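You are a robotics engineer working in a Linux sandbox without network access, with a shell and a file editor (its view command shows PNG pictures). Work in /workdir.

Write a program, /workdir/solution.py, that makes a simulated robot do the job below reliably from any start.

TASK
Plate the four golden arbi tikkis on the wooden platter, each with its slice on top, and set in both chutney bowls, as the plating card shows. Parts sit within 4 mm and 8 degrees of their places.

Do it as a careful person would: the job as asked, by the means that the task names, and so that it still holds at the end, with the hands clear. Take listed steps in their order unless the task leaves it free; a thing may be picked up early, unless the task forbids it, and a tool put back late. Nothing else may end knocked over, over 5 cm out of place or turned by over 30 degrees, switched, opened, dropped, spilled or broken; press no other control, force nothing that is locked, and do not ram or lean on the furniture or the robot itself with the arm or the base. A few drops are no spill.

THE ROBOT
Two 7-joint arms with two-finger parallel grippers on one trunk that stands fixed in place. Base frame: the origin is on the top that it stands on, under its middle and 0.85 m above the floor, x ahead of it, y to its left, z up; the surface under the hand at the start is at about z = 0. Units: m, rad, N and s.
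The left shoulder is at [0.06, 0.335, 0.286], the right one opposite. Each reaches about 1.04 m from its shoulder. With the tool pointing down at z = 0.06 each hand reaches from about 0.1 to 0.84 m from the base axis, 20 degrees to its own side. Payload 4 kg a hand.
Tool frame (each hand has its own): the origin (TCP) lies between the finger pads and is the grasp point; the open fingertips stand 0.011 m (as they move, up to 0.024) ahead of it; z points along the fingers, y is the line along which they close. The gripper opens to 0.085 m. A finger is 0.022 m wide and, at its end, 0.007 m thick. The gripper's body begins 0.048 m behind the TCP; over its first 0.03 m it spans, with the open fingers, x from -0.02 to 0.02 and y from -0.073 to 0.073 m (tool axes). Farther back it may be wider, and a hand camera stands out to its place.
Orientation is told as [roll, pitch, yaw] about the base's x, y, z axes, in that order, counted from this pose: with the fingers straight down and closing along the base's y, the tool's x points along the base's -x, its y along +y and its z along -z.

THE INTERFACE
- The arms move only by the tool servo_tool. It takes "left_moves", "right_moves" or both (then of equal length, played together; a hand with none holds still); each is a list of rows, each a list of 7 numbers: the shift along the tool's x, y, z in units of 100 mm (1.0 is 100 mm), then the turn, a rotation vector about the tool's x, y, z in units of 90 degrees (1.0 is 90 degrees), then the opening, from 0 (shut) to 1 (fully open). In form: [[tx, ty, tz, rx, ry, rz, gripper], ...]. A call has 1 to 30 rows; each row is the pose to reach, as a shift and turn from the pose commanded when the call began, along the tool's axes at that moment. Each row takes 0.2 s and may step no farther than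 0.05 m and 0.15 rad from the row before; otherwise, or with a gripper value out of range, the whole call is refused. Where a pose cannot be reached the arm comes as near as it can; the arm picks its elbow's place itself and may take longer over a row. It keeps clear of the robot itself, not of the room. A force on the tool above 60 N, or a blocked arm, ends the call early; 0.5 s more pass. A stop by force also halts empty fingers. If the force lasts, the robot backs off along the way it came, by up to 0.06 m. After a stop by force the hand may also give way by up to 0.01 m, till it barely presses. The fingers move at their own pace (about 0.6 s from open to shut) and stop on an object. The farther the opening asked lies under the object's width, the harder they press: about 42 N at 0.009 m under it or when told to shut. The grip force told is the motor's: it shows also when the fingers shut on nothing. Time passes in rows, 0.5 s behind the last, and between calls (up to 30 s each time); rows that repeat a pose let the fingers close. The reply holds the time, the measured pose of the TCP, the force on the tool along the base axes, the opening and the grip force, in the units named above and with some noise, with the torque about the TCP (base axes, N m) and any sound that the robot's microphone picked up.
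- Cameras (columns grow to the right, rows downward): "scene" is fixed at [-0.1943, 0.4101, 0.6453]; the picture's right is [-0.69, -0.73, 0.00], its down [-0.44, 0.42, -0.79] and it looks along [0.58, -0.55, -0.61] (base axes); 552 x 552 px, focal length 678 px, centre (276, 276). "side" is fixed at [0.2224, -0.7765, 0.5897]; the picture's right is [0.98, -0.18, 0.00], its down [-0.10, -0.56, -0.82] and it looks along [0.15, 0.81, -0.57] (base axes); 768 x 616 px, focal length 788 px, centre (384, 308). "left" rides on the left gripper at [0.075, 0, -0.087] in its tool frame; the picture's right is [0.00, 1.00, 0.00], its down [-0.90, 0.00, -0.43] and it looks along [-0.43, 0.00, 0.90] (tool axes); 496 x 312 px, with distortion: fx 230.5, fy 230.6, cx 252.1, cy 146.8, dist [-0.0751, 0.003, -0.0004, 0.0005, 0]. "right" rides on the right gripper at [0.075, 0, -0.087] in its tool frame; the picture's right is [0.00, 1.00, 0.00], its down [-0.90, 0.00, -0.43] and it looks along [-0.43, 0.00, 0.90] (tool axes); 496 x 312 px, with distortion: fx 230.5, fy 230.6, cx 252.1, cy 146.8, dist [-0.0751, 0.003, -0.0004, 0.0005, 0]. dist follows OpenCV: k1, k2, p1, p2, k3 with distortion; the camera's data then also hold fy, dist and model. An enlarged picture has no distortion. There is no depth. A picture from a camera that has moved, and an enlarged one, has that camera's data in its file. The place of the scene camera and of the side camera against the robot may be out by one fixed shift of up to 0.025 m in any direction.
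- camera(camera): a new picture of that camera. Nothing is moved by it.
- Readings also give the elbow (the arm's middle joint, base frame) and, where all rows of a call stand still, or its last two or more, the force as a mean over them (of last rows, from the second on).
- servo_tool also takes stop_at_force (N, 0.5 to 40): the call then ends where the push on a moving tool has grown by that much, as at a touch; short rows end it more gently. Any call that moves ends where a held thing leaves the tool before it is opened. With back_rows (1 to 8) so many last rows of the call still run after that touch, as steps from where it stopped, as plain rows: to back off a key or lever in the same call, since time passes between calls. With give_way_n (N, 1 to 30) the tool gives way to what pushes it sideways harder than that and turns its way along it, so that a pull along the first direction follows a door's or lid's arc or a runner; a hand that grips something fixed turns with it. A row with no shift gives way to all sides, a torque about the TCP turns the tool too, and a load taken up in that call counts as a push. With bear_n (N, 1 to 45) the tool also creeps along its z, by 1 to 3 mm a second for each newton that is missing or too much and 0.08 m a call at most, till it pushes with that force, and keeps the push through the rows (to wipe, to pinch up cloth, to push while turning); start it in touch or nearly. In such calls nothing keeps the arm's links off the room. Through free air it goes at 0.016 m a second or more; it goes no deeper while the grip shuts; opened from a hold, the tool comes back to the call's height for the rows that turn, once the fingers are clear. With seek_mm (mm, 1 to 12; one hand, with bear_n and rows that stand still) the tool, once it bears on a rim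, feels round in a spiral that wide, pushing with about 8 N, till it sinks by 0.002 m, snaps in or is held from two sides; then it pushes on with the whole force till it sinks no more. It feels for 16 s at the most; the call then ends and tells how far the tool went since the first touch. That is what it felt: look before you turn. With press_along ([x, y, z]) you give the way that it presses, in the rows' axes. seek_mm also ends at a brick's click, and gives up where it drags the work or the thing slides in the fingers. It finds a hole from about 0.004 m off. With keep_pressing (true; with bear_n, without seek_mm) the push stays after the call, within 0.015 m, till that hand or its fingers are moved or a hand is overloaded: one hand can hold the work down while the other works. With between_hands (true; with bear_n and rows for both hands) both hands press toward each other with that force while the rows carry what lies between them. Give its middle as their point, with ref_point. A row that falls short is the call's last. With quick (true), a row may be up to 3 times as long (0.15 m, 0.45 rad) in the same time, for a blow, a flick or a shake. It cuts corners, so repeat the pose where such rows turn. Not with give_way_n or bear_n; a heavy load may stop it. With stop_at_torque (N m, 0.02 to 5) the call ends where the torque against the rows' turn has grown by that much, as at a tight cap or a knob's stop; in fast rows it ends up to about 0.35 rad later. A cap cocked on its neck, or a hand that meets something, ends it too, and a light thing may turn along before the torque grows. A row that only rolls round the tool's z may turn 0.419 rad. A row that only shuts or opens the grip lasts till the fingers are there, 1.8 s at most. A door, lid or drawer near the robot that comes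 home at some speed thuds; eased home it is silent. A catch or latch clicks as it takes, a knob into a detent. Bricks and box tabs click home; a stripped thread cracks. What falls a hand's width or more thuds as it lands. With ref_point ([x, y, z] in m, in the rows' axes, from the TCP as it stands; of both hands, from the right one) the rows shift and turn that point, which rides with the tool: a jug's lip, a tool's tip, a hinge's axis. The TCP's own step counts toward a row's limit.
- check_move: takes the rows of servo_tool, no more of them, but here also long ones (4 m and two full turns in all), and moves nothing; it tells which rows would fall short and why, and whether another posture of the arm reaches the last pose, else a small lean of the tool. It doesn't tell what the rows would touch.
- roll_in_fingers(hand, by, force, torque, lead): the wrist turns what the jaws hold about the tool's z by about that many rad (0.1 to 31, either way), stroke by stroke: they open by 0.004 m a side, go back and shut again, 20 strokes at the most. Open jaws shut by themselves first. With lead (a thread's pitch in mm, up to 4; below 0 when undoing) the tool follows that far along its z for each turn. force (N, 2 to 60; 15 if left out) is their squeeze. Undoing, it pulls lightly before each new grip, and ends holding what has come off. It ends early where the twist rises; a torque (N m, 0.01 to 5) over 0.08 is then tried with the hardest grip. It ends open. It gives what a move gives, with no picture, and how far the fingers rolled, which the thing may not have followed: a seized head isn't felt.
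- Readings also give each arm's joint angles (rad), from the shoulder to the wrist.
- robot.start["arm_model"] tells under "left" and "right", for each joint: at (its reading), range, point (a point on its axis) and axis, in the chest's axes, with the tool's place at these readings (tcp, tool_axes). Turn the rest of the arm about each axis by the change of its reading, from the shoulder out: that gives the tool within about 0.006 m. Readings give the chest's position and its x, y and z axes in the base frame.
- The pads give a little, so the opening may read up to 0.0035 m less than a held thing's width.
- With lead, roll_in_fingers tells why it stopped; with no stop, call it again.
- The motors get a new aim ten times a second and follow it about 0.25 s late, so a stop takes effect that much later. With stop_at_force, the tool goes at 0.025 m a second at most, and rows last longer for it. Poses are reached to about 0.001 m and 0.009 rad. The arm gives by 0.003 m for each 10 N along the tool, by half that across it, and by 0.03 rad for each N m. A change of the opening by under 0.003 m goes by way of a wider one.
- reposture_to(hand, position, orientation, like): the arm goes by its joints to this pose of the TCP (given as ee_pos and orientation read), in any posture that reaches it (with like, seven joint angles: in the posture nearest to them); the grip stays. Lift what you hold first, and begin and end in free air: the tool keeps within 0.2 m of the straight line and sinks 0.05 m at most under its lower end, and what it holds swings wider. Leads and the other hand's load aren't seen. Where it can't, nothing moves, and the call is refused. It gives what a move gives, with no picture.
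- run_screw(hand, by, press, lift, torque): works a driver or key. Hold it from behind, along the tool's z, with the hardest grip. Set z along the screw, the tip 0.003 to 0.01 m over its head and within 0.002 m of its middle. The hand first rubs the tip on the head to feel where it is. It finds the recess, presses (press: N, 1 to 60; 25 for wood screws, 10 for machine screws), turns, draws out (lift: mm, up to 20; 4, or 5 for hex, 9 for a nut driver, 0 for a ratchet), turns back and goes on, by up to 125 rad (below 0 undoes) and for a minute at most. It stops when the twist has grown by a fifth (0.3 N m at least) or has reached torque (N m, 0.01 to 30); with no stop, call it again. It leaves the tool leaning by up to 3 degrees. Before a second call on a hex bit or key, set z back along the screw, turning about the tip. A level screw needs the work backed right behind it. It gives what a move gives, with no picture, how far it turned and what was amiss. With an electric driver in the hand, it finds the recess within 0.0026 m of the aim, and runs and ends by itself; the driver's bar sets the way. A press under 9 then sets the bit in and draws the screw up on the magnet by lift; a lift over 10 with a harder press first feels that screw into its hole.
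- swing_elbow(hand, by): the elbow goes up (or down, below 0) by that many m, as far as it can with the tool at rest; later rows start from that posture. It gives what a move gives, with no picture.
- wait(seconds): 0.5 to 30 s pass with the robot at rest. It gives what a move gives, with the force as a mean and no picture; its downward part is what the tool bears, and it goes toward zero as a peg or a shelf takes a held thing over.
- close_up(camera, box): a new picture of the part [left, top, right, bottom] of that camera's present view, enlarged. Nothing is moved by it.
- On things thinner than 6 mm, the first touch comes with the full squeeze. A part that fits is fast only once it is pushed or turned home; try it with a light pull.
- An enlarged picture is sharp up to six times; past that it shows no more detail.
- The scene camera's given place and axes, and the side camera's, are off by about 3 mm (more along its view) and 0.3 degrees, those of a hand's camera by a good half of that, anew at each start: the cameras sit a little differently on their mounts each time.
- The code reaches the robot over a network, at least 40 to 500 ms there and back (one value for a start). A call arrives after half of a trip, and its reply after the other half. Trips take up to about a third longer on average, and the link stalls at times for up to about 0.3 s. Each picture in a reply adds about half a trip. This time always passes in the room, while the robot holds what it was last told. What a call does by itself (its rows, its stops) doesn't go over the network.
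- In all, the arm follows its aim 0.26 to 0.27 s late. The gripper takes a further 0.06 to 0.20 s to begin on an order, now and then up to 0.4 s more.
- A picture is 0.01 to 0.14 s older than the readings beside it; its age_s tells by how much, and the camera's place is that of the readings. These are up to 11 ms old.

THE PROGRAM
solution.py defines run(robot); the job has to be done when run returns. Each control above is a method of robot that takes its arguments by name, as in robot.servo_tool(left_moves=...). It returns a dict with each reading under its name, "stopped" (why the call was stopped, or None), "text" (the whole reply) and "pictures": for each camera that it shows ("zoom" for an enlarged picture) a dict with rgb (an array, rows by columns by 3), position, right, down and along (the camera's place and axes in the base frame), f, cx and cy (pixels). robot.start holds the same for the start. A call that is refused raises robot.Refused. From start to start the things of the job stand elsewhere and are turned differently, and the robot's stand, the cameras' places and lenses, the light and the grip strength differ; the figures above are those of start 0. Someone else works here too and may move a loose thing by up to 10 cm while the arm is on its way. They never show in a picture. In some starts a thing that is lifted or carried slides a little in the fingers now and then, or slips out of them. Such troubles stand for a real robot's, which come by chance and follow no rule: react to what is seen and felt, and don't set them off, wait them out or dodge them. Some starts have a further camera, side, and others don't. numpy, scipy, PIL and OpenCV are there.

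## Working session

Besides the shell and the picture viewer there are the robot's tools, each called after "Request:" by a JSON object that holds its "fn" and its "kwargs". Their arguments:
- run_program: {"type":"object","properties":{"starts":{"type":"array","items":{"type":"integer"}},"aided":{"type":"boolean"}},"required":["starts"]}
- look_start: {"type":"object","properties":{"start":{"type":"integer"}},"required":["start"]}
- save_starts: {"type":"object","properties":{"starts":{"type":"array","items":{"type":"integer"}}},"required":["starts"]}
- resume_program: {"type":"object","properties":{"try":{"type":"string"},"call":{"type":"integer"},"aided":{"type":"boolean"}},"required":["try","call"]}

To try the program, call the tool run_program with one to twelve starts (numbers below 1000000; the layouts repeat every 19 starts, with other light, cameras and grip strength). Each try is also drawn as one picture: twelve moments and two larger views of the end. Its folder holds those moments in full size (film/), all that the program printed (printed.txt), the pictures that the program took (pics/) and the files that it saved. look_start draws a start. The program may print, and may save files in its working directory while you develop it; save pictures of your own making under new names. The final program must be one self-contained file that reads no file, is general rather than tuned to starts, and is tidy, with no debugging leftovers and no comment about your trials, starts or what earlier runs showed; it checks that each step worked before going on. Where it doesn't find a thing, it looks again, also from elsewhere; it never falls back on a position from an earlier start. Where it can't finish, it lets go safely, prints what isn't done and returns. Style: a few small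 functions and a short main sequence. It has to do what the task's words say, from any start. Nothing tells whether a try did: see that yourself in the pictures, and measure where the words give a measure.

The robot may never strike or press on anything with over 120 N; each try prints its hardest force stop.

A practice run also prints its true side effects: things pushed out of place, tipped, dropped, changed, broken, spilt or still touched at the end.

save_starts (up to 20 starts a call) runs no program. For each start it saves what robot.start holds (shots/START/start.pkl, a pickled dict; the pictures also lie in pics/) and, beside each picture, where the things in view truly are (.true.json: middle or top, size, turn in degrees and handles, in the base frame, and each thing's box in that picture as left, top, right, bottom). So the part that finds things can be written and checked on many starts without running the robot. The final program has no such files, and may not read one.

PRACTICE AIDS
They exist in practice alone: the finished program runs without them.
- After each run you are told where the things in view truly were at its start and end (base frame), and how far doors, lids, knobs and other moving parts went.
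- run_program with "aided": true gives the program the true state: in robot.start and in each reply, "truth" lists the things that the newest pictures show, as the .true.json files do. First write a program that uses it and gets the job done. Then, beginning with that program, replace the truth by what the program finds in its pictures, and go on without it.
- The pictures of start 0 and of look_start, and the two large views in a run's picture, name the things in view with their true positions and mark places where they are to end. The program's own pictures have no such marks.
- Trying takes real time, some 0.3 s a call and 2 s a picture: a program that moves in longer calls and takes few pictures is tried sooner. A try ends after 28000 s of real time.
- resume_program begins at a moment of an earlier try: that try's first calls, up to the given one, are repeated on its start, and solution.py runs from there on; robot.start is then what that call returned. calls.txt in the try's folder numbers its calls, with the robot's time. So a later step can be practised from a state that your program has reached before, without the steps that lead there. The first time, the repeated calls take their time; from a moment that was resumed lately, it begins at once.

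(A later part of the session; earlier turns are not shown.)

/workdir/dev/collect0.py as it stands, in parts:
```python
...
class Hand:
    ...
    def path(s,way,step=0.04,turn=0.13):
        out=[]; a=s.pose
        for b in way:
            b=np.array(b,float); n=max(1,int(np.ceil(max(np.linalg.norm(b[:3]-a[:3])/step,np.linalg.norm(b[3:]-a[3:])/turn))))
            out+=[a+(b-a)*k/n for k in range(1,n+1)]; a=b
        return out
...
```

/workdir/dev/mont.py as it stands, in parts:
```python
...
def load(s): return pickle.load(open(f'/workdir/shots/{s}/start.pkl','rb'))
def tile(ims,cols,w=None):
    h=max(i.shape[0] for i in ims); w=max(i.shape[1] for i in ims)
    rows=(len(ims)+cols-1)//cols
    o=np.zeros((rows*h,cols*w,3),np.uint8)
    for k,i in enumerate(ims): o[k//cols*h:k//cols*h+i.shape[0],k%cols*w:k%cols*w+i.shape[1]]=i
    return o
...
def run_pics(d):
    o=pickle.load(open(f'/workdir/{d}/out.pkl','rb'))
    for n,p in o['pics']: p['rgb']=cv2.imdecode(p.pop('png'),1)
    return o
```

```bash
cd /workdir; ls; ls dev runs shots; cat dev/mont.py; cat dev/base.py; cat dev/mot0.py; cat dev/collect1_body.py
```

```text
dev
pics
runs
shots
solution.py
start0
v
dev:
base.py
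collect0.py
collect1_body.py
mont.py
mot0.py

runs:
002_start0
003_start0
004_start0
005_start0
005_start2
006_start0
006_start2
007_start1
008_start1
009_start10
009_start14
009_start15
009_start18
009_start7
009_start9

shots:
0
1
10
11
12
13
14
15
16
17
18
2
3
4
5
6
7
8
9
import pickle,cv2,numpy as np,sys
def load(s): return pickle.load(open(f'/workdir/shots/{s}/start.pkl','rb'))
def tile(ims,cols,w=None):
    h=max(i.shape[0] for i in ims); w=max(i.shape[1] for i in ims)
    rows=(len(ims)+cols-1)//cols
    o=np.zeros((rows*h,cols*w,3),np.uint8)
    for k,i in enumerate(ims): o[k//cols*h:k//cols*h+i.shape[0],k%cols*w:k%cols*w+i.shape[1]]=i
    return o
if __name__=='__main__':
  for g in range(0,19,6):
    ims=[]
    for s in range(g,min(19,g+6)):
        d=load(s); im=d['pictures']['scene']['rgb'].copy(); cv2.putText(im,str(s),(5,25),0,1,(255,0,255),2); ims.append(im)
    cv2.imwrite(f'v/scene{g}.png',tile(ims,3)[...,::-1])
def run_pics(d):
    o=pickle.load(open(f'/workdir/{d}/out.pkl','rb'))
    for n,p in o['pics']: p['rgb']=cv2.imdecode(p.pop('png'),1)
    return o
import numpy as np, cv2, pickle
from scipy.spatial.transform import Rotation as Rot
DOWN = np.diag([-1.0, 1.0, -1.0])
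class Arm:
    def __init__(s, robot):
        s.robot=robot; s.last=robot.start
        s.cmd={h:s.pose(h) for h in('left','right')}
        s.grip={'left':1.0,'right':1.0}
    def pose(s,h):
        return np.array(s.last[h+'_ee_pos']), Rot.from_euler('xyz',s.last[h+'_orientation']).as_matrix()@DOWN
    def move(s,h,p,R,g=None,step=0.04,**kw):
        p=np.array(p,float)
        if g is not None: s.grip[h]=g
        while True:
            p0,R0=s.cmd[h]
            d=R0.T@(p-p0); rv=Rot.from_matrix(R0.T@R).as_rotvec()
            n=max(1,int(np.ceil(max(np.linalg.norm(d)/step,np.linalg.norm(rv)/0.13))))
            m=min(n,30)
            rows=[[*(d*k/n*10),*(rv*k/n/(np.pi/2)),s.grip[h]] for k in range(1,m+1)]
            s.last=s.robot.servo_tool(**{h+'_moves':[[float(x) for x in r] for r in rows]},**kw)
            s.cmd[h]=(p0+R0@d*m/n,R0@Rot.from_rotvec(rv*m/n).as_matrix())
            if s.last['stopped']:
                print('stopped',s.last['stopped']); s.cmd[h]=s.pose(h); break
            if m==n: break
        return s.last
def ori(yaw=0,pitch=0,roll=0): return Rot.from_euler('xyz',[roll,pitch,yaw]).as_matrix()@DOWN
import numpy as np, cv2, pickle
from scipy.spatial.transform import Rotation as Rot
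DOWN = np.diag([-1.0, 1.0, -1.0]); UP=np.array([0,0,1.0])
def rotv(v): return Rot.from_rotvec(v).as_matrix()
def axes(pose): return rotv([pose[4],pose[5],0])@rotv([0,0,pose[3]])@DOWN
def wrap(a,period=2*np.pi): return (a+period/2)%period-period/2
def project(pic,X):
    d=np.asarray(X,float)-pic['position']; z=d@pic['along']; x=d@pic['right']/z; y=d@pic['down']/z
    if 'dist' in pic:
        k1,k2,p1,p2,k3=pic['dist']; r=x*x+y*y; g=1+r*(k1+r*(k2+r*k3))
        x,y=x*g+2*p1*x*y+p2*(r+2*x*x), y*g+p1*(r+2*y*y)+2*p2*x*y
    return np.stack([pic['cx']+pic['f']*x,pic['cy']+pic.get('fy',pic['f'])*y],-1)
class Hand:
    def __init__(s,robot,name):
        s.robot=robot; s.name=name; s.side=1 if name=='left' else -1
        s.opening=0.085; s.pose=np.zeros(6); s.read(robot.start)
        pic=robot.start['pictures'][name]; s.lens={k:v for k,v in pic.items() if k!='rgb'}
        s.mount=(s.R.T@(pic['position']-s.pose[:3]), s.R.T@np.stack([pic['right'],pic['down'],pic['along']],1))
    def read(s,r):
        s.reply=r; s.R=Rot.from_euler('xyz',r[s.name+'_orientation']).as_matrix()@DOWN
        n=-s.R[:,2]; ax=np.cross(UP,n); t=ax/np.sinc(np.arccos(min(1,n[2]))/np.pi)
        M=rotv(-t)@s.R@DOWN; yaw=np.arctan2(M[1,0],M[0,0])
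        s.pose=np.array([*r[s.name+'_ee_pos'],s.pose[3]+wrap(yaw-s.pose[3]),t[0],t[1]])
    def rows(s,poses):
        return [[float(v) for v in (*(s.R.T@(p[:3]-s.pose[:3])*10),*(Rot.from_matrix(s.R.T@axes(p)).as_rotvec()/(np.pi/2)),s.opening/0.085)] for p in poses]
    def path(s,way,step=0.04,turn=0.13):
        out=[]; a=s.pose
        for b in way:
            b=np.array(b,float); n=max(1,int(np.ceil(max(np.linalg.norm(b[:3]-a[:3])/step,np.linalg.norm(b[3:]-a[3:])/turn))))
            out+=[a+(b-a)*k/n for k in range(1,n+1)]; a=b
        return out
    def go(s,*way,step=0.04,**kw):
        P=s.path(way,step); P.append(P[-1])
        for i in range(0,len(P),22):
            chunk=P[i:i+22]; end=chunk[-1]
            r=s.robot.servo_tool(**{s.name+'_moves':s.rows(chunk)},**kw)
            s.pose[3]=end[3]; s.read(r)
            if r['stopped']: print('stopped',r['stopped']); return False
            if np.linalg.norm(s.pose[:3]-end[:3])>0.005: print('short',s.name,s.pose.round(3),end.round(3),r['text'].split('\n')[-1]); return False
        return True
    def check(s,*way):
        r=s.robot.check_move(**{s.name+'_moves':s.rows(s.path(way,0.3,1.0))}); return r['text']
    def cam(s):
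        A=s.R@s.mount[1]; return dict(s.lens,position=s.pose[:3]+s.R@s.mount[0],right=A[:,0],down=A[:,1],along=A[:,2])
    def tag(s,r,key):
        p=dict(r['pictures'][key]); p.update(hand=s.name,tcp=s.pose[:3].copy(),R=s.R.copy(),truth=r.get('truth'),joints=s.reply[s.name+'_joint angles']); return p
    def picture(s): return s.tag(s.robot.camera(camera=s.name),s.name)
    def zoombox(s,box): return s.tag(s.robot.close_up(camera=s.name,box=[float(b) for b in box]),'zoom')
    def zoom(s,c,r):
        uv=project(s.cam(),np.array(c)+r*np.array([[1,0,0],[-1,0,0],[0,1,0],[0,-1,0]]))
        lo=np.clip(uv.min(0),0,[480,296]); hi=np.clip(uv.max(0),lo+16,[496,312])
        return s.zoombox([*lo,*hi])
def save(name,p):
    p=dict(p); p['png']=cv2.imencode('.png',p.pop('rgb'))[1]; return (name,p)
def run(robot):
    H={n:Hand(robot,n) for n in('left','right')}; out=[]
    park=lambda h:[0.28,0.56*h.side,0.33,h.side*1.2,0,0]
    for h in H.values():
        p=h.pose.copy(); p[2]=max(p[2],0.33); p[0]=min(p[0],0.42); h.go(p,park(h))
    things={}
    for t in robot.start['truth']: things[(t['name'],tuple(t['centre']))]=t
    h=H['left']
    for x,y,pitch in((0.30,0.16,0.44),(0.40,0.16,0),(0.40,-0.16,0),(0.30,-0.16,0.44)):
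        h.go([x,y,0.26,0,0,pitch]); out.append(save('survey',h.picture()))
        for t in out[-1][1]['truth']: things[(t['name'],tuple(t['centre']))]=t
    parts=[t for t in things.values() if t['name'] in('golden tikki','cucumber slice','onion slice','mint chutney bowl','tamarind chutney bowl')]
    pl=[t for t in things.values() if t['name']=='wooden platter'][0]
    def dist(h,c): return np.hypot(c[0]-0.06,c[1]-0.335*h.side)
    def who(t): return min(H.values(),key=lambda h:abs(dist(h,t['centre'])-0.45)).name
    def unw(h,c,yaw):
        az=np.arctan2(c[1]-0.335*h.side,c[0]-0.06); return az+h.side*((h.side*(yaw-az)+0.2)%(2*np.pi)-0.2)
    def view(h,c,yaw,s,fwd=0.05,ht=0.16,lat=0.05,roll=0.15):
        yaw=unw(h,c,yaw); t=rotv([0,0,yaw])@[-s*roll,0,0]; R=rotv(t)@rotv([0,0,yaw])
        return [*(c+R@[0.075-fwd,s*lat,ht]),yaw,t[0],t[1]]
    for h in H.values():
        c=np.array(pl['centre'])+[0,0,0.009]; y0=np.radians(pl['yaw']+90)
        if h.name=='right': h.go([0.35,0.2*h.side,0.3,0,0,0])
        for yaw in sorted([unw(h,c,y0),unw(h,c,y0+np.pi)],key=abs):
            for s in(1,-1):
                h.go(view(h,c,yaw,s,fwd=0.06,ht=0.18))
                cor=c+np.array([[a*0.085,b*0.135,0] for a in(1,-1) for b in(1,-1)])@rotv([0,0,y0]).T
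                uv=project(h.cam(),cor); out.append(save('platter',h.zoombox([*np.clip(uv.min(0),0,None),*np.minimum(uv.max(0),[496,312])])))
        h.go([0.3,c[1],0.2,0,0,0])
        for k,t in enumerate(parts):
            if who(t)!=h.name: continue
            c=np.array(t['centre'])
            if t['name']=='golden tikki' and abs(t['yaw'])<9 and k%2: continue
            col=np.array([0.06,np.sign(c[1])*0.335])-c[:2]
            near=np.linalg.norm(col)<0.22
            yaw=np.arctan2(col[1],col[0]) if near else 0
            for v in(view(h,c,yaw,1,fwd=0.09 if near else 0.05),view(h,c,yaw,-1,fwd=0.09 if near else 0.05),view(h,c,yaw,0,fwd=0.09 if near else 0.075,ht=0.09)):
                h.go(v); p=h.zoom(c,0.05); p['part']=t; out.append(save('look',p))
            q=h.pose.copy(); q[2]=0.18; h.go(q)
        h.go([0.35,0,0.3,h.pose[3],0,0],park(h))
    pickle.dump(dict(pics=out,things=list(things.values())),open('out.pkl','wb'))
```

```bash
cd /workdir; python3 -c "
import sys; sys.path.insert(0,'dev')
from mont import *
import numpy as np
np.set_printoptions(precision=2,suppress=True,linewidth=200)
for s in range(19):
    d=load(s)
    print(s,np.array(d['left_joint angles']),np.array(d['right_joint angles']),np.array(d['left_ee_pos']),np.array(d['right_ee_pos']), list(d['pictures'].keys()))
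d=load(0)
print(d.keys())
import json
print(json.dumps(d['arm_model'],indent=None))
"
```

```text
0 [ 0.09  0.37 -0.56  1.53  0.2   1.3   2.46] [-0.48  0.47 -0.94  1.62  0.4   1.25  2.6 ] [0.44 0.13 0.29] [ 0.48 -0.26  0.26] ['scene', 'right', 'left', 'side']
1 [ 0.34  0.46 -0.39  1.42  0.18  1.29  2.4 ] [ 2.06 -0.53  1.26  1.73  0.5   1.58  2.3 ] [0.46 0.06 0.27] [ 0.37 -0.27  0.35] ['scene', 'right', 'left', 'side']
2 [-0.69  0.48 -1.16  1.65  0.45  1.31  2.6 ] [ 0.67  0.33 -0.12  1.56  0.04  1.25  2.35] [0.46 0.29 0.28] [ 0.37 -0.03  0.28] ['scene', 'right', 'left', 'side']
3 [ 0.4   0.47 -0.35  1.37  0.16  1.33  2.4 ] [-0.9   0.69 -1.62  1.65  0.69  1.54  2.38] [0.46 0.05 0.28] [ 0.44 -0.32  0.3 ] ['scene', 'right', 'left', 'side']
4 [ 0.44  0.22 -0.31  1.48  0.07  1.45  2.39] [-0.89  0.75 -1.62  1.74  0.76  1.48  2.31] [0.37 0.08 0.35] [ 0.44 -0.32  0.26] ['scene', 'right', 'left', 'side']
5 [-0.05  0.34 -0.69  1.56  0.22  1.31  2.48] [-0.16  0.35 -0.8   1.62  0.26  1.28  2.46] [0.43 0.15 0.3 ] [ 0.43 -0.17  0.29] ['scene', 'right', 'left', 'side']
6 [-0.04  0.35 -0.67  1.58  0.23  1.28  2.47] [-0.7   0.56 -1.37  1.49  0.54  1.53  2.49] [0.43 0.15 0.28] [ 0.46 -0.28  0.33] ['scene', 'right', 'left', 'side']
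7 [-0.29  0.41 -1.06  1.49  0.35  1.46  2.37] [-0.59  0.36 -1.28  1.54  0.34  1.5   2.44] [0.43 0.16 0.33] [ 0.41 -0.21  0.35] ['scene', 'right', 'left', 'side']
8 [ 0.02  0.4  -0.67  1.54  0.26  1.29  2.41] [-0.46  0.5  -1.05  1.45  0.43  1.44  2.54] [0.44 0.13 0.28] [ 0.49 -0.24  0.31] ['scene', 'right', 'left', 'side']
9 [ 0.13  0.38 -0.55  1.47  0.2   1.35  2.46] [ 0.34  0.5   0.89  1.55 -0.39  1.29 -2.54] [0.44 0.12 0.3 ] [ 0.51 -0.43  0.25] ['scene', 'right', 'left', 'side']
10 [ 0.29  0.16 -0.4   1.54  0.07  1.45  2.44] [-0.59  0.52 -1.26  1.39  0.49  1.57  2.52] [0.36 0.11 0.35] [ 0.48 -0.26  0.35] ['scene', 'right', 'left', 'side']
11 [-0.83  0.67 -1.57  1.6   0.67  1.55  2.38] [ 0.13  0.39 -0.56  1.43  0.21  1.38  2.44] [0.45 0.31 0.31] [ 0.45 -0.11  0.31] ['scene', 'right', 'left', 'side']
12 [ 0.38  0.4  -0.3   1.26  0.12  1.49  2.47] [ 1.91 -0.57  1.11  1.77  0.5   1.64  2.31] [0.45 0.08 0.34] [ 0.35 -0.3   0.36] ['scene', 'right', 'left', 'side']
13 [-0.    0.22 -0.45  1.62  0.1   1.32  2.68] [ 0.39  0.21 -0.35  1.54  0.07  1.41  2.4 ] [0.42 0.19 0.31] [ 0.37 -0.09  0.34] ['scene', 'right', 'left', 'side']
14 [-0.49  0.46 -1.07  1.37  0.4   1.54  2.59] [ 0.    0.37 -0.67  1.51  0.23  1.34  2.44] [0.48 0.25 0.35] [ 0.44 -0.14  0.3 ] ['scene', 'right', 'left', 'side']
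15 [-0.11  0.19 -0.53  1.65  0.1   1.33  2.7 ] [-0.37  0.32 -1.03  1.48  0.28  1.49  2.48] [0.41 0.21 0.32] [ 0.42 -0.19  0.35] ['scene', 'right', 'left', 'side']
16 [-0.24  0.5  -0.79  1.48  0.36  1.31  2.55] [-0.26  0.35 -0.93  1.54  0.28  1.4   2.45] [0.5  0.21 0.27] [ 0.43 -0.17  0.32] ['scene', 'right', 'left', 'side']
17 [ 2.27 -0.78  1.32  1.56  0.76  1.75  2.27] [-0.03  0.34 -0.68  1.52  0.22  1.35  2.48] [0.45 0.31 0.34] [ 0.44 -0.15  0.31] ['scene', 'right', 'left', 'side']
18 [ 0.51  0.43  1.16  1.38 -0.39  1.58 -2.53] [ 0.56  0.26 -0.2   1.45  0.05  1.44  2.38] [0.48 0.43 0.36] [ 0.37 -0.06  0.34] ['scene', 'right', 'left', 'side']
dict_keys(['stopped', 'text', 't', 'left_ee_pos', 'left_orientation', 'left_wrist_force', 'left_moment', 'left_width', 'left_gripper_force', 'left_joint angles', 'left_elbow', 'right_ee_pos', 'right_orientation', 'right_wrist_force', 'right_moment', 'right_width', 'right_gripper_force', 'right_joint angles', 'right_elbow', 'chest position', 'chest axes', 'pictures', 'arm_model'])
{"left": {"at": [0.08796, 0.37036, -0.56514, 1.52838, 0.20263, 1.30167, 2.4651], "range": [[-3.05433, 3.05433], [-2.19911, 2.19911], [-3.05433, 3.05433], [0.03491, 2.53073], [-3.05433, 3.05433], [-2.04204, 2.04204], [-3.05433, 3.05433]], "point": [[0.06, 0.33, -0.1283], [0.0605, 0.3354, 0.0], [0.1369, 0.335, 0.1961], [0.2091, 0.3232, 0.3935], [0.3622, 0.1924, 0.3393], [0.4417, 0.1283, 0.3111], [0.4416, 0.1282, 0.1437]], "axis": [[0.0, 0.0, -1.0], [0.0878, 0.9961, 0.0], [0.3606, -0.0318, 0.9322], [0.5715, 0.7974, -0.1939], [0.7518, -0.6034, -0.2659], [0.626, 0.7798, 0.0001], [0.0, 0.0001, -1.0]], "slides": [false, false, false, false, false, false, false], "tcp": [0.4416, 0.1282, 0.0016], "tool_axes": [[-1.0, -0.0001, 0.0], [-0.0001, 1.0, 0.0001], [0.0, 0.0001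, -1.0]]}, "right": {"at": [-0.47822, 0.47176, -0.94422, 1.6242, 0.39811, 1.25175, 2.60037], "range": [[-3.05433, 3.05433], [-2.19911, 2.19911], [-3.05433, 3.05433], [0.03491, 2.53073], [-3.05433, 3.05433], [-2.04204, 2.04204], [-3.05433, 3.05433]], "point": [[0.06, -0.33, -0.1283], [0.0575, -0.3348, 0.0], [0.1395, -0.3844, 0.1874], [0.222, -0.423, 0.3772], [0.3892, -0.3156, 0.3142], [0.4754, -0.2636, 0.2809], [0.4753, -0.2635, 0.1135]], "axis": [[0.0, 0.0, 1.0], [0.4603, 0.8878, 0.0], [-0.4034, 0.2092, -0.8908], [-0.3707, 0.8527, 0.3681], [-0.8138, -0.4892, 0.3137], [-0.5152, 0.8571, 0.0], [0.0, 0.0, 1.0]], "slides": [false, false, false, false, false, false, false], "tcp": [0.4753, -0.2635, -0.0286], "tool_axes": [[-1.0, 0.0001, 0.0], [0.0001, 1.0, 0.0], [0.0, 0.0, -1.0]]}}
```

```bash
cd /workdir; python3 -c "
import sys; sys.path.insert(0,'dev')
from mont import *
ims=[]
for s in (18,15,9,10,14,7):
    o=run_pics(f'runs/009_start{s}')
    from collections import Counter
    print(s,Counter(n for n,p in o['pics']))
    ims+=[p['rgb'] for n,p in o['pics'] if n=='survey']
cv2.imwrite('v/surv.png',tile(ims[:16],4)[...,::-1])
print([ (t['name'],t['centre']) for t in o['things']])
print(o['things'][0])
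"
```

```text
18 Counter({'look': 30, 'platter': 8, 'survey': 4})
15 Counter({'look': 27, 'platter': 8, 'survey': 4})
9 Counter({'look': 24, 'platter': 8, 'survey': 4})
10 Counter({'look': 27, 'platter': 8, 'survey': 4})
14 Counter({'look': 24, 'platter': 8, 'survey': 4})
7 Counter({'look': 27, 'platter': 8, 'survey': 4})
[('wooden platter', [0.212, -0.08, 0.019]), ('golden tikki', [0.321, 0.106, 0.018]), ('golden tikki', [0.346, 0.042, 0.018]), ('golden tikki', [0.333, -0.053, 0.018]), ('golden tikki', [0.42, -0.247, 0.022]), ('cucumber slice', [0.238, 0.141, 0.016]), ('onion slice', [0.457, 0.112, 0.016]), ('cucumber slice', [0.347, -0.134, 0.016]), ('onion slice', [0.478, 0.231, 0.006]), ('mint chutney bowl', [0.32, -0.255, 0.025]), ('tamarind chutney bowl', [0.197, -0.262, 0.025]), ('coriander powder cup', [0.357, 0.246, 0.018]), ('burnt tikki', [0.42, -0.115, 0.022]), ('plating card', [0.583, -0.065, 0.133]), ('draining tray', [0.42, -0.115, 0.014]), ('red chilli powder cup', [0.29, 0.233, 0.018]), ('round steel masala box', [0.311, 0.293, 0.017]), ('salt cup', [0.257, 0.302, 0.018]), ('wooden tikki presser', [0.28, -0.585, 0.058]), ('dry mango powder cup', [0.356, 0.319, 0.018]), ('slate board', [0.33, -0.065, 0.005]), ('long dried red chilli', [0.339, -0.365, 0.005])]
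{'name': 'wooden platter', 'centre': [0.212, -0.08, 0.019], 'size': [0.25, 0.14, 0.018], 'yaw': -84.0, 'tilt': 0, 'foot_top_z': [0.01, 0.028]}
```

View /workdir/v/surv.png

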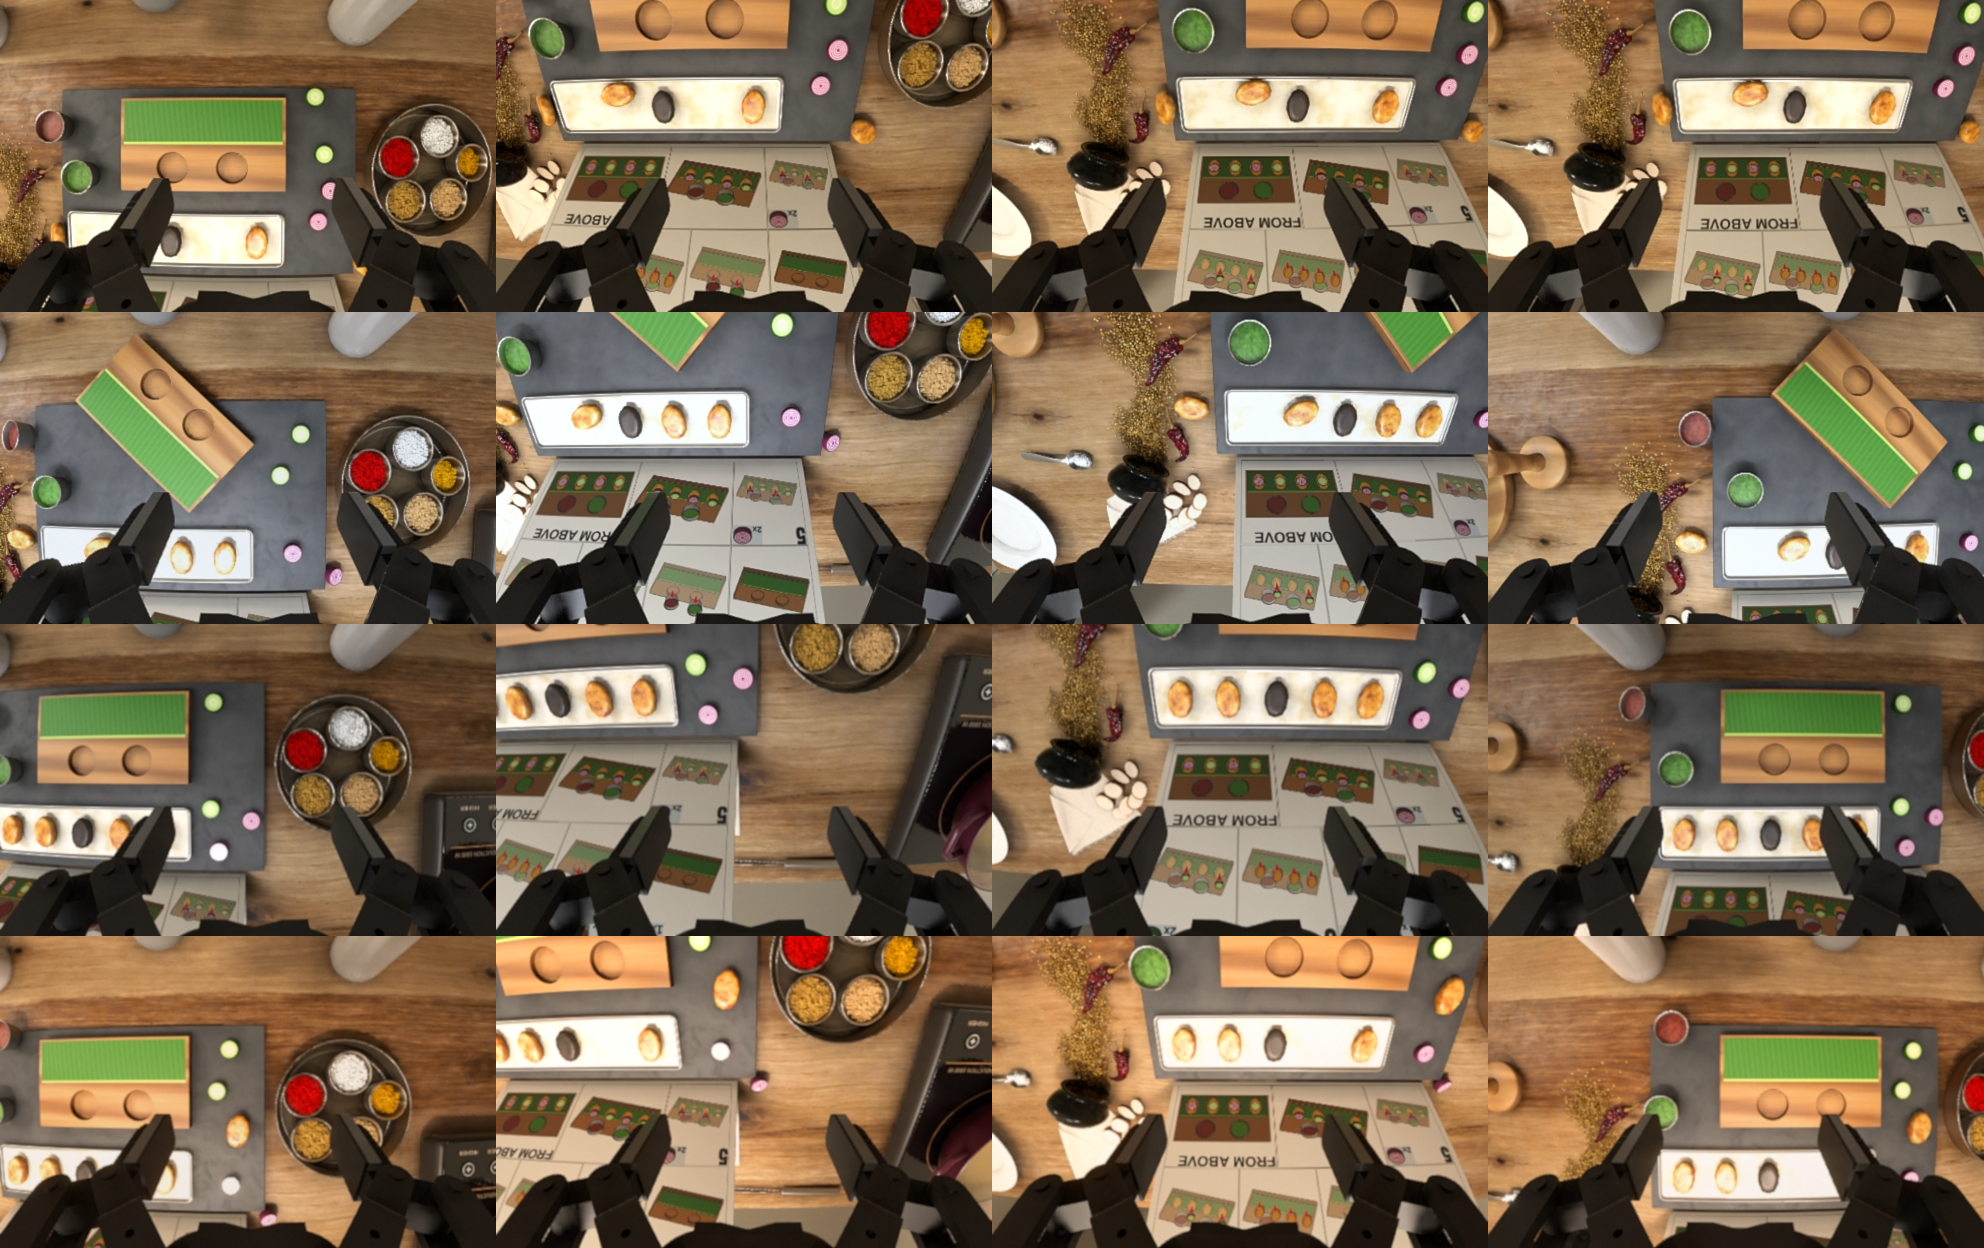

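Request:
{"fn": "save_starts", "kwargs": {"starts": [19,20,21,22,23,24,25,26,27,28,29,30,31,32,33,34,35,36,37,38]}}

```text
shots/19: start.pkl, pics/000_scene.true.json, pics/000_right.true.json, pics/000_left.true.json, pics/000_side.true.json
shots/20: start.pkl, pics/000_scene.true.json, pics/000_right.true.json, pics/000_left.true.json, pics/000_side.true.json
shots/21: start.pkl, pics/000_scene.true.json, pics/000_right.true.json, pics/000_left.true.json, pics/000_side.true.json
shots/22: start.pkl, pics/000_scene.true.json, pics/000_right.true.json, pics/000_left.true.json, pics/000_side.true.json
shots/23: start.pkl, pics/000_scene.true.json, pics/000_right.true.json, pics/000_left.true.json, pics/000_side.true.json
shots/24: start.pkl, pics/000_scene.true.json, pics/000_right.true.json, pics/000_left.true.json, pics/000_side.true.json
shots/25: start.pkl, pics/000_scene.true.json, pics/000_right.true.json, pics/000_left.true.json, pics/000_side.true.json
shots/26: start.pkl, pics/000_scene.true.json, pics/000_right.true.json, pics/000_left.true.json, pics/000_side.true.json
shots/27: start.pkl, pics/000_scene.true.json, pics/000_right.true.json, pics/000_left.true.json, pics/000_side.true.json
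shots/28: start.pkl, pics/000_scene.true.json, pics/000_right.true.json, pics/000_left.true.json, pics/000_side.true.json
shots/29: start.pkl, pics/000_scene.true.json, pics/000_right.true.json, pics/000_left.true.json, pics/000_side.true.json
shots/30: start.pkl, pics/000_scene.true.json, pics/000_right.true.json, pics/000_left.true.json, pics/000_side.true.json
shots/31: start.pkl, pics/000_scene.true.json, pics/000_right.true.json, pics/000_left.true.json, pics/000_side.true.json
shots/32: start.pkl, pics/000_scene.true.json, pics/000_right.true.json, pics/000_left.true.json, pics/000_side.true.json
shots/33: start.pkl, pics/000_scene.true.json, pics/000_right.true.json, pics/000_left.true.json, pics/000_side.true.json
shots/34: start.pkl, pics/000_scene.true.json, pics/000_right.true.json, pics/000_left.true.json, pics/000_side.true.json
shots/35: start.pkl, pics/000_scene.true.json, pics/000_right.true.json, pics/000_left.true.json, pics/000_side.true.json
shots/36: start.pkl, pics/000_scene.true.json, pics/000_right.true.json, pics/000_left.true.json, pics/000_side.true.json
shots/37: start.pkl, pics/000_scene.true.json, pics/000_right.true.json, pics/000_left.true.json, pics/000_side.true.json
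shots/38: start.pkl, pics/000_scene.true.json, pics/000_right.true.json, pics/000_left.true.json, pics/000_side.true.json
```

Request:
{"fn": "save_starts", "kwargs": {"starts": [39,40,41,42,43,44,45,46,47,48,49,50,51,52,53,54,55,56,57,58]}}

```text
shots/39: start.pkl, pics/000_scene.true.json, pics/000_right.true.json, pics/000_left.true.json, pics/000_side.true.json
shots/40: start.pkl, pics/000_scene.true.json, pics/000_right.true.json, pics/000_left.true.json, pics/000_side.true.json
shots/41: start.pkl, pics/000_scene.true.json, pics/000_right.true.json, pics/000_left.true.json, pics/000_side.true.json
shots/42: start.pkl, pics/000_scene.true.json, pics/000_right.true.json, pics/000_left.true.json, pics/000_side.true.json
shots/43: start.pkl, pics/000_scene.true.json, pics/000_right.true.json, pics/000_left.true.json, pics/000_side.true.json
shots/44: start.pkl, pics/000_scene.true.json, pics/000_right.true.json, pics/000_left.true.json, pics/000_side.true.json
shots/45: start.pkl, pics/000_scene.true.json, pics/000_right.true.json, pics/000_left.true.json, pics/000_side.true.json
shots/46: start.pkl, pics/000_scene.true.json, pics/000_right.true.json, pics/000_left.true.json, pics/000_side.true.json
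shots/47: start.pkl, pics/000_scene.true.json, pics/000_right.true.json, pics/000_left.true.json, pics/000_side.true.json
shots/48: start.pkl, pics/000_scene.true.json, pics/000_right.true.json, pics/000_left.true.json, pics/000_side.true.json
shots/49: start.pkl, pics/000_scene.true.json, pics/000_right.true.json, pics/000_left.true.json, pics/000_side.true.json
shots/50: start.pkl, pics/000_scene.true.json, pics/000_right.true.json, pics/000_left.true.json, pics/000_side.true.json
shots/51: start.pkl, pics/000_scene.true.json, pics/000_right.true.json, pics/000_left.true.json, pics/000_side.true.json
shots/52: start.pkl, pics/000_scene.true.json, pics/000_right.true.json, pics/000_left.true.json, pics/000_side.true.json
shots/53: start.pkl, pics/000_scene.true.json, pics/000_right.true.json, pics/000_left.true.json, pics/000_side.true.json
shots/54: start.pkl, pics/000_scene.true.json, pics/000_right.true.json, pics/000_left.true.json, pics/000_side.true.json
shots/55: start.pkl, pics/000_scene.true.json, pics/000_right.true.json, pics/000_left.true.json, pics/000_side.true.json
shots/56: start.pkl, pics/000_scene.true.json, pics/000_right.true.json, pics/000_left.true.json, pics/000_side.true.json
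shots/57: start.pkl, pics/000_scene.true.json, pics/000_right.true.json, pics/000_left.true.json, pics/000_side.true.json
shots/58: start.pkl, pics/000_scene.true.json, pics/000_right.true.json, pics/000_left.true.json, pics/000_side.true.json
```

```bash
cd /workdir; python3 -c "
import sys,json; sys.path.insert(0,'dev')
from mont import *
for s in (0,19,38,57,4,23,42):
    T={}
    for c in ('scene','left','right','side'):
        try: j=json.load(open(f'shots/{s}/pics/000_{c}.true.json'))
        except Exception as e: continue
        L=j if isinstance(j,list) else j.get('things',j)
        for t in L: T[(t['name'],tuple(t['centre']))]=t
    print(s,[(n[:6],c) for (n,c) in sorted(T) if n in('golden tikki','wooden platter','onion slice')])
print(type(j), L[0])
ims=[]
for s in range(19,39):
    d=load(s); ims.append(d['pictures']['left']['rgb'])
cv2.imwrite('v/a.png',tile(ims,4)[...,::-1])
"
```

```text
0 [('golden', (0.42, -0.049, 0.022)), ('golden', (0.42, 0.017, 0.022)), ('golden', (0.427, -0.318, 0.014)), ('golden', (0.434, -0.241, 0.022)), ('onion ', (0.346, 0.101, 0.016)), ('onion ', (0.466, 0.181, 0.013)), ('wooden', (0.27, -0.065, 0.019))]
19 [('golden', (0.42, -0.049, 0.022)), ('golden', (0.42, 0.017, 0.022)), ('golden', (0.427, -0.318, 0.014)), ('golden', (0.434, -0.241, 0.022)), ('onion ', (0.346, 0.101, 0.016)), ('onion ', (0.466, 0.181, 0.013)), ('wooden', (0.27, -0.065, 0.019))]
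38 [('golden', (0.42, -0.049, 0.022)), ('golden', (0.42, 0.017, 0.022)), ('golden', (0.427, -0.318, 0.014)), ('golden', (0.434, -0.241, 0.022)), ('onion ', (0.346, 0.101, 0.016)), ('onion ', (0.466, 0.181, 0.013)), ('wooden', (0.27, -0.065, 0.019))]
57 [('golden', (0.42, -0.049, 0.022)), ('golden', (0.42, 0.017, 0.022)), ('golden', (0.427, -0.318, 0.014)), ('golden', (0.434, -0.241, 0.022)), ('onion ', (0.346, 0.101, 0.016)), ('onion ', (0.466, 0.181, 0.013)), ('wooden', (0.27, -0.065, 0.019))]
4 [('golden', (0.355, -0.124, 0.018)), ('golden', (0.42, -0.247, 0.022)), ('golden', (0.42, -0.181, 0.022)), ('golden', (0.42, -0.049, 0.022)), ('onion ', (0.282, 0.149, 0.016)), ('onion ', (0.35, 0.12, 0.016)), ('wooden', (0.194, -0.08, 0.019))]
23 [('golden', (0.355, -0.124, 0.018)), ('golden', (0.42, -0.247, 0.022)), ('golden', (0.42, -0.181, 0.022)), ('golden', (0.42, -0.049, 0.022)), ('onion ', (0.282, 0.149, 0.016)), ('onion ', (0.35, 0.12, 0.016)), ('wooden', (0.194, -0.08, 0.019))]
42 [('golden', (0.355, -0.124, 0.018)), ('golden', (0.42, -0.247, 0.022)), ('golden', (0.42, -0.181, 0.022)), ('golden', (0.42, -0.049, 0.022)), ('onion ', (0.282, 0.149, 0.016)), ('onion ', (0.35, 0.12, 0.016)), ('wooden', (0.194, -0.08, 0.019))]
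<class 'dict'> {'name': 'wooden platter', 'centre': [0.194, -0.08, 0.019], 'size': [0.25, 0.14, 0.018], 'yaw': 89.0, 'tilt': 0, 'foot_top_z': [0.01, 0.028], 'box': [320, 308, 517, 418]}
```

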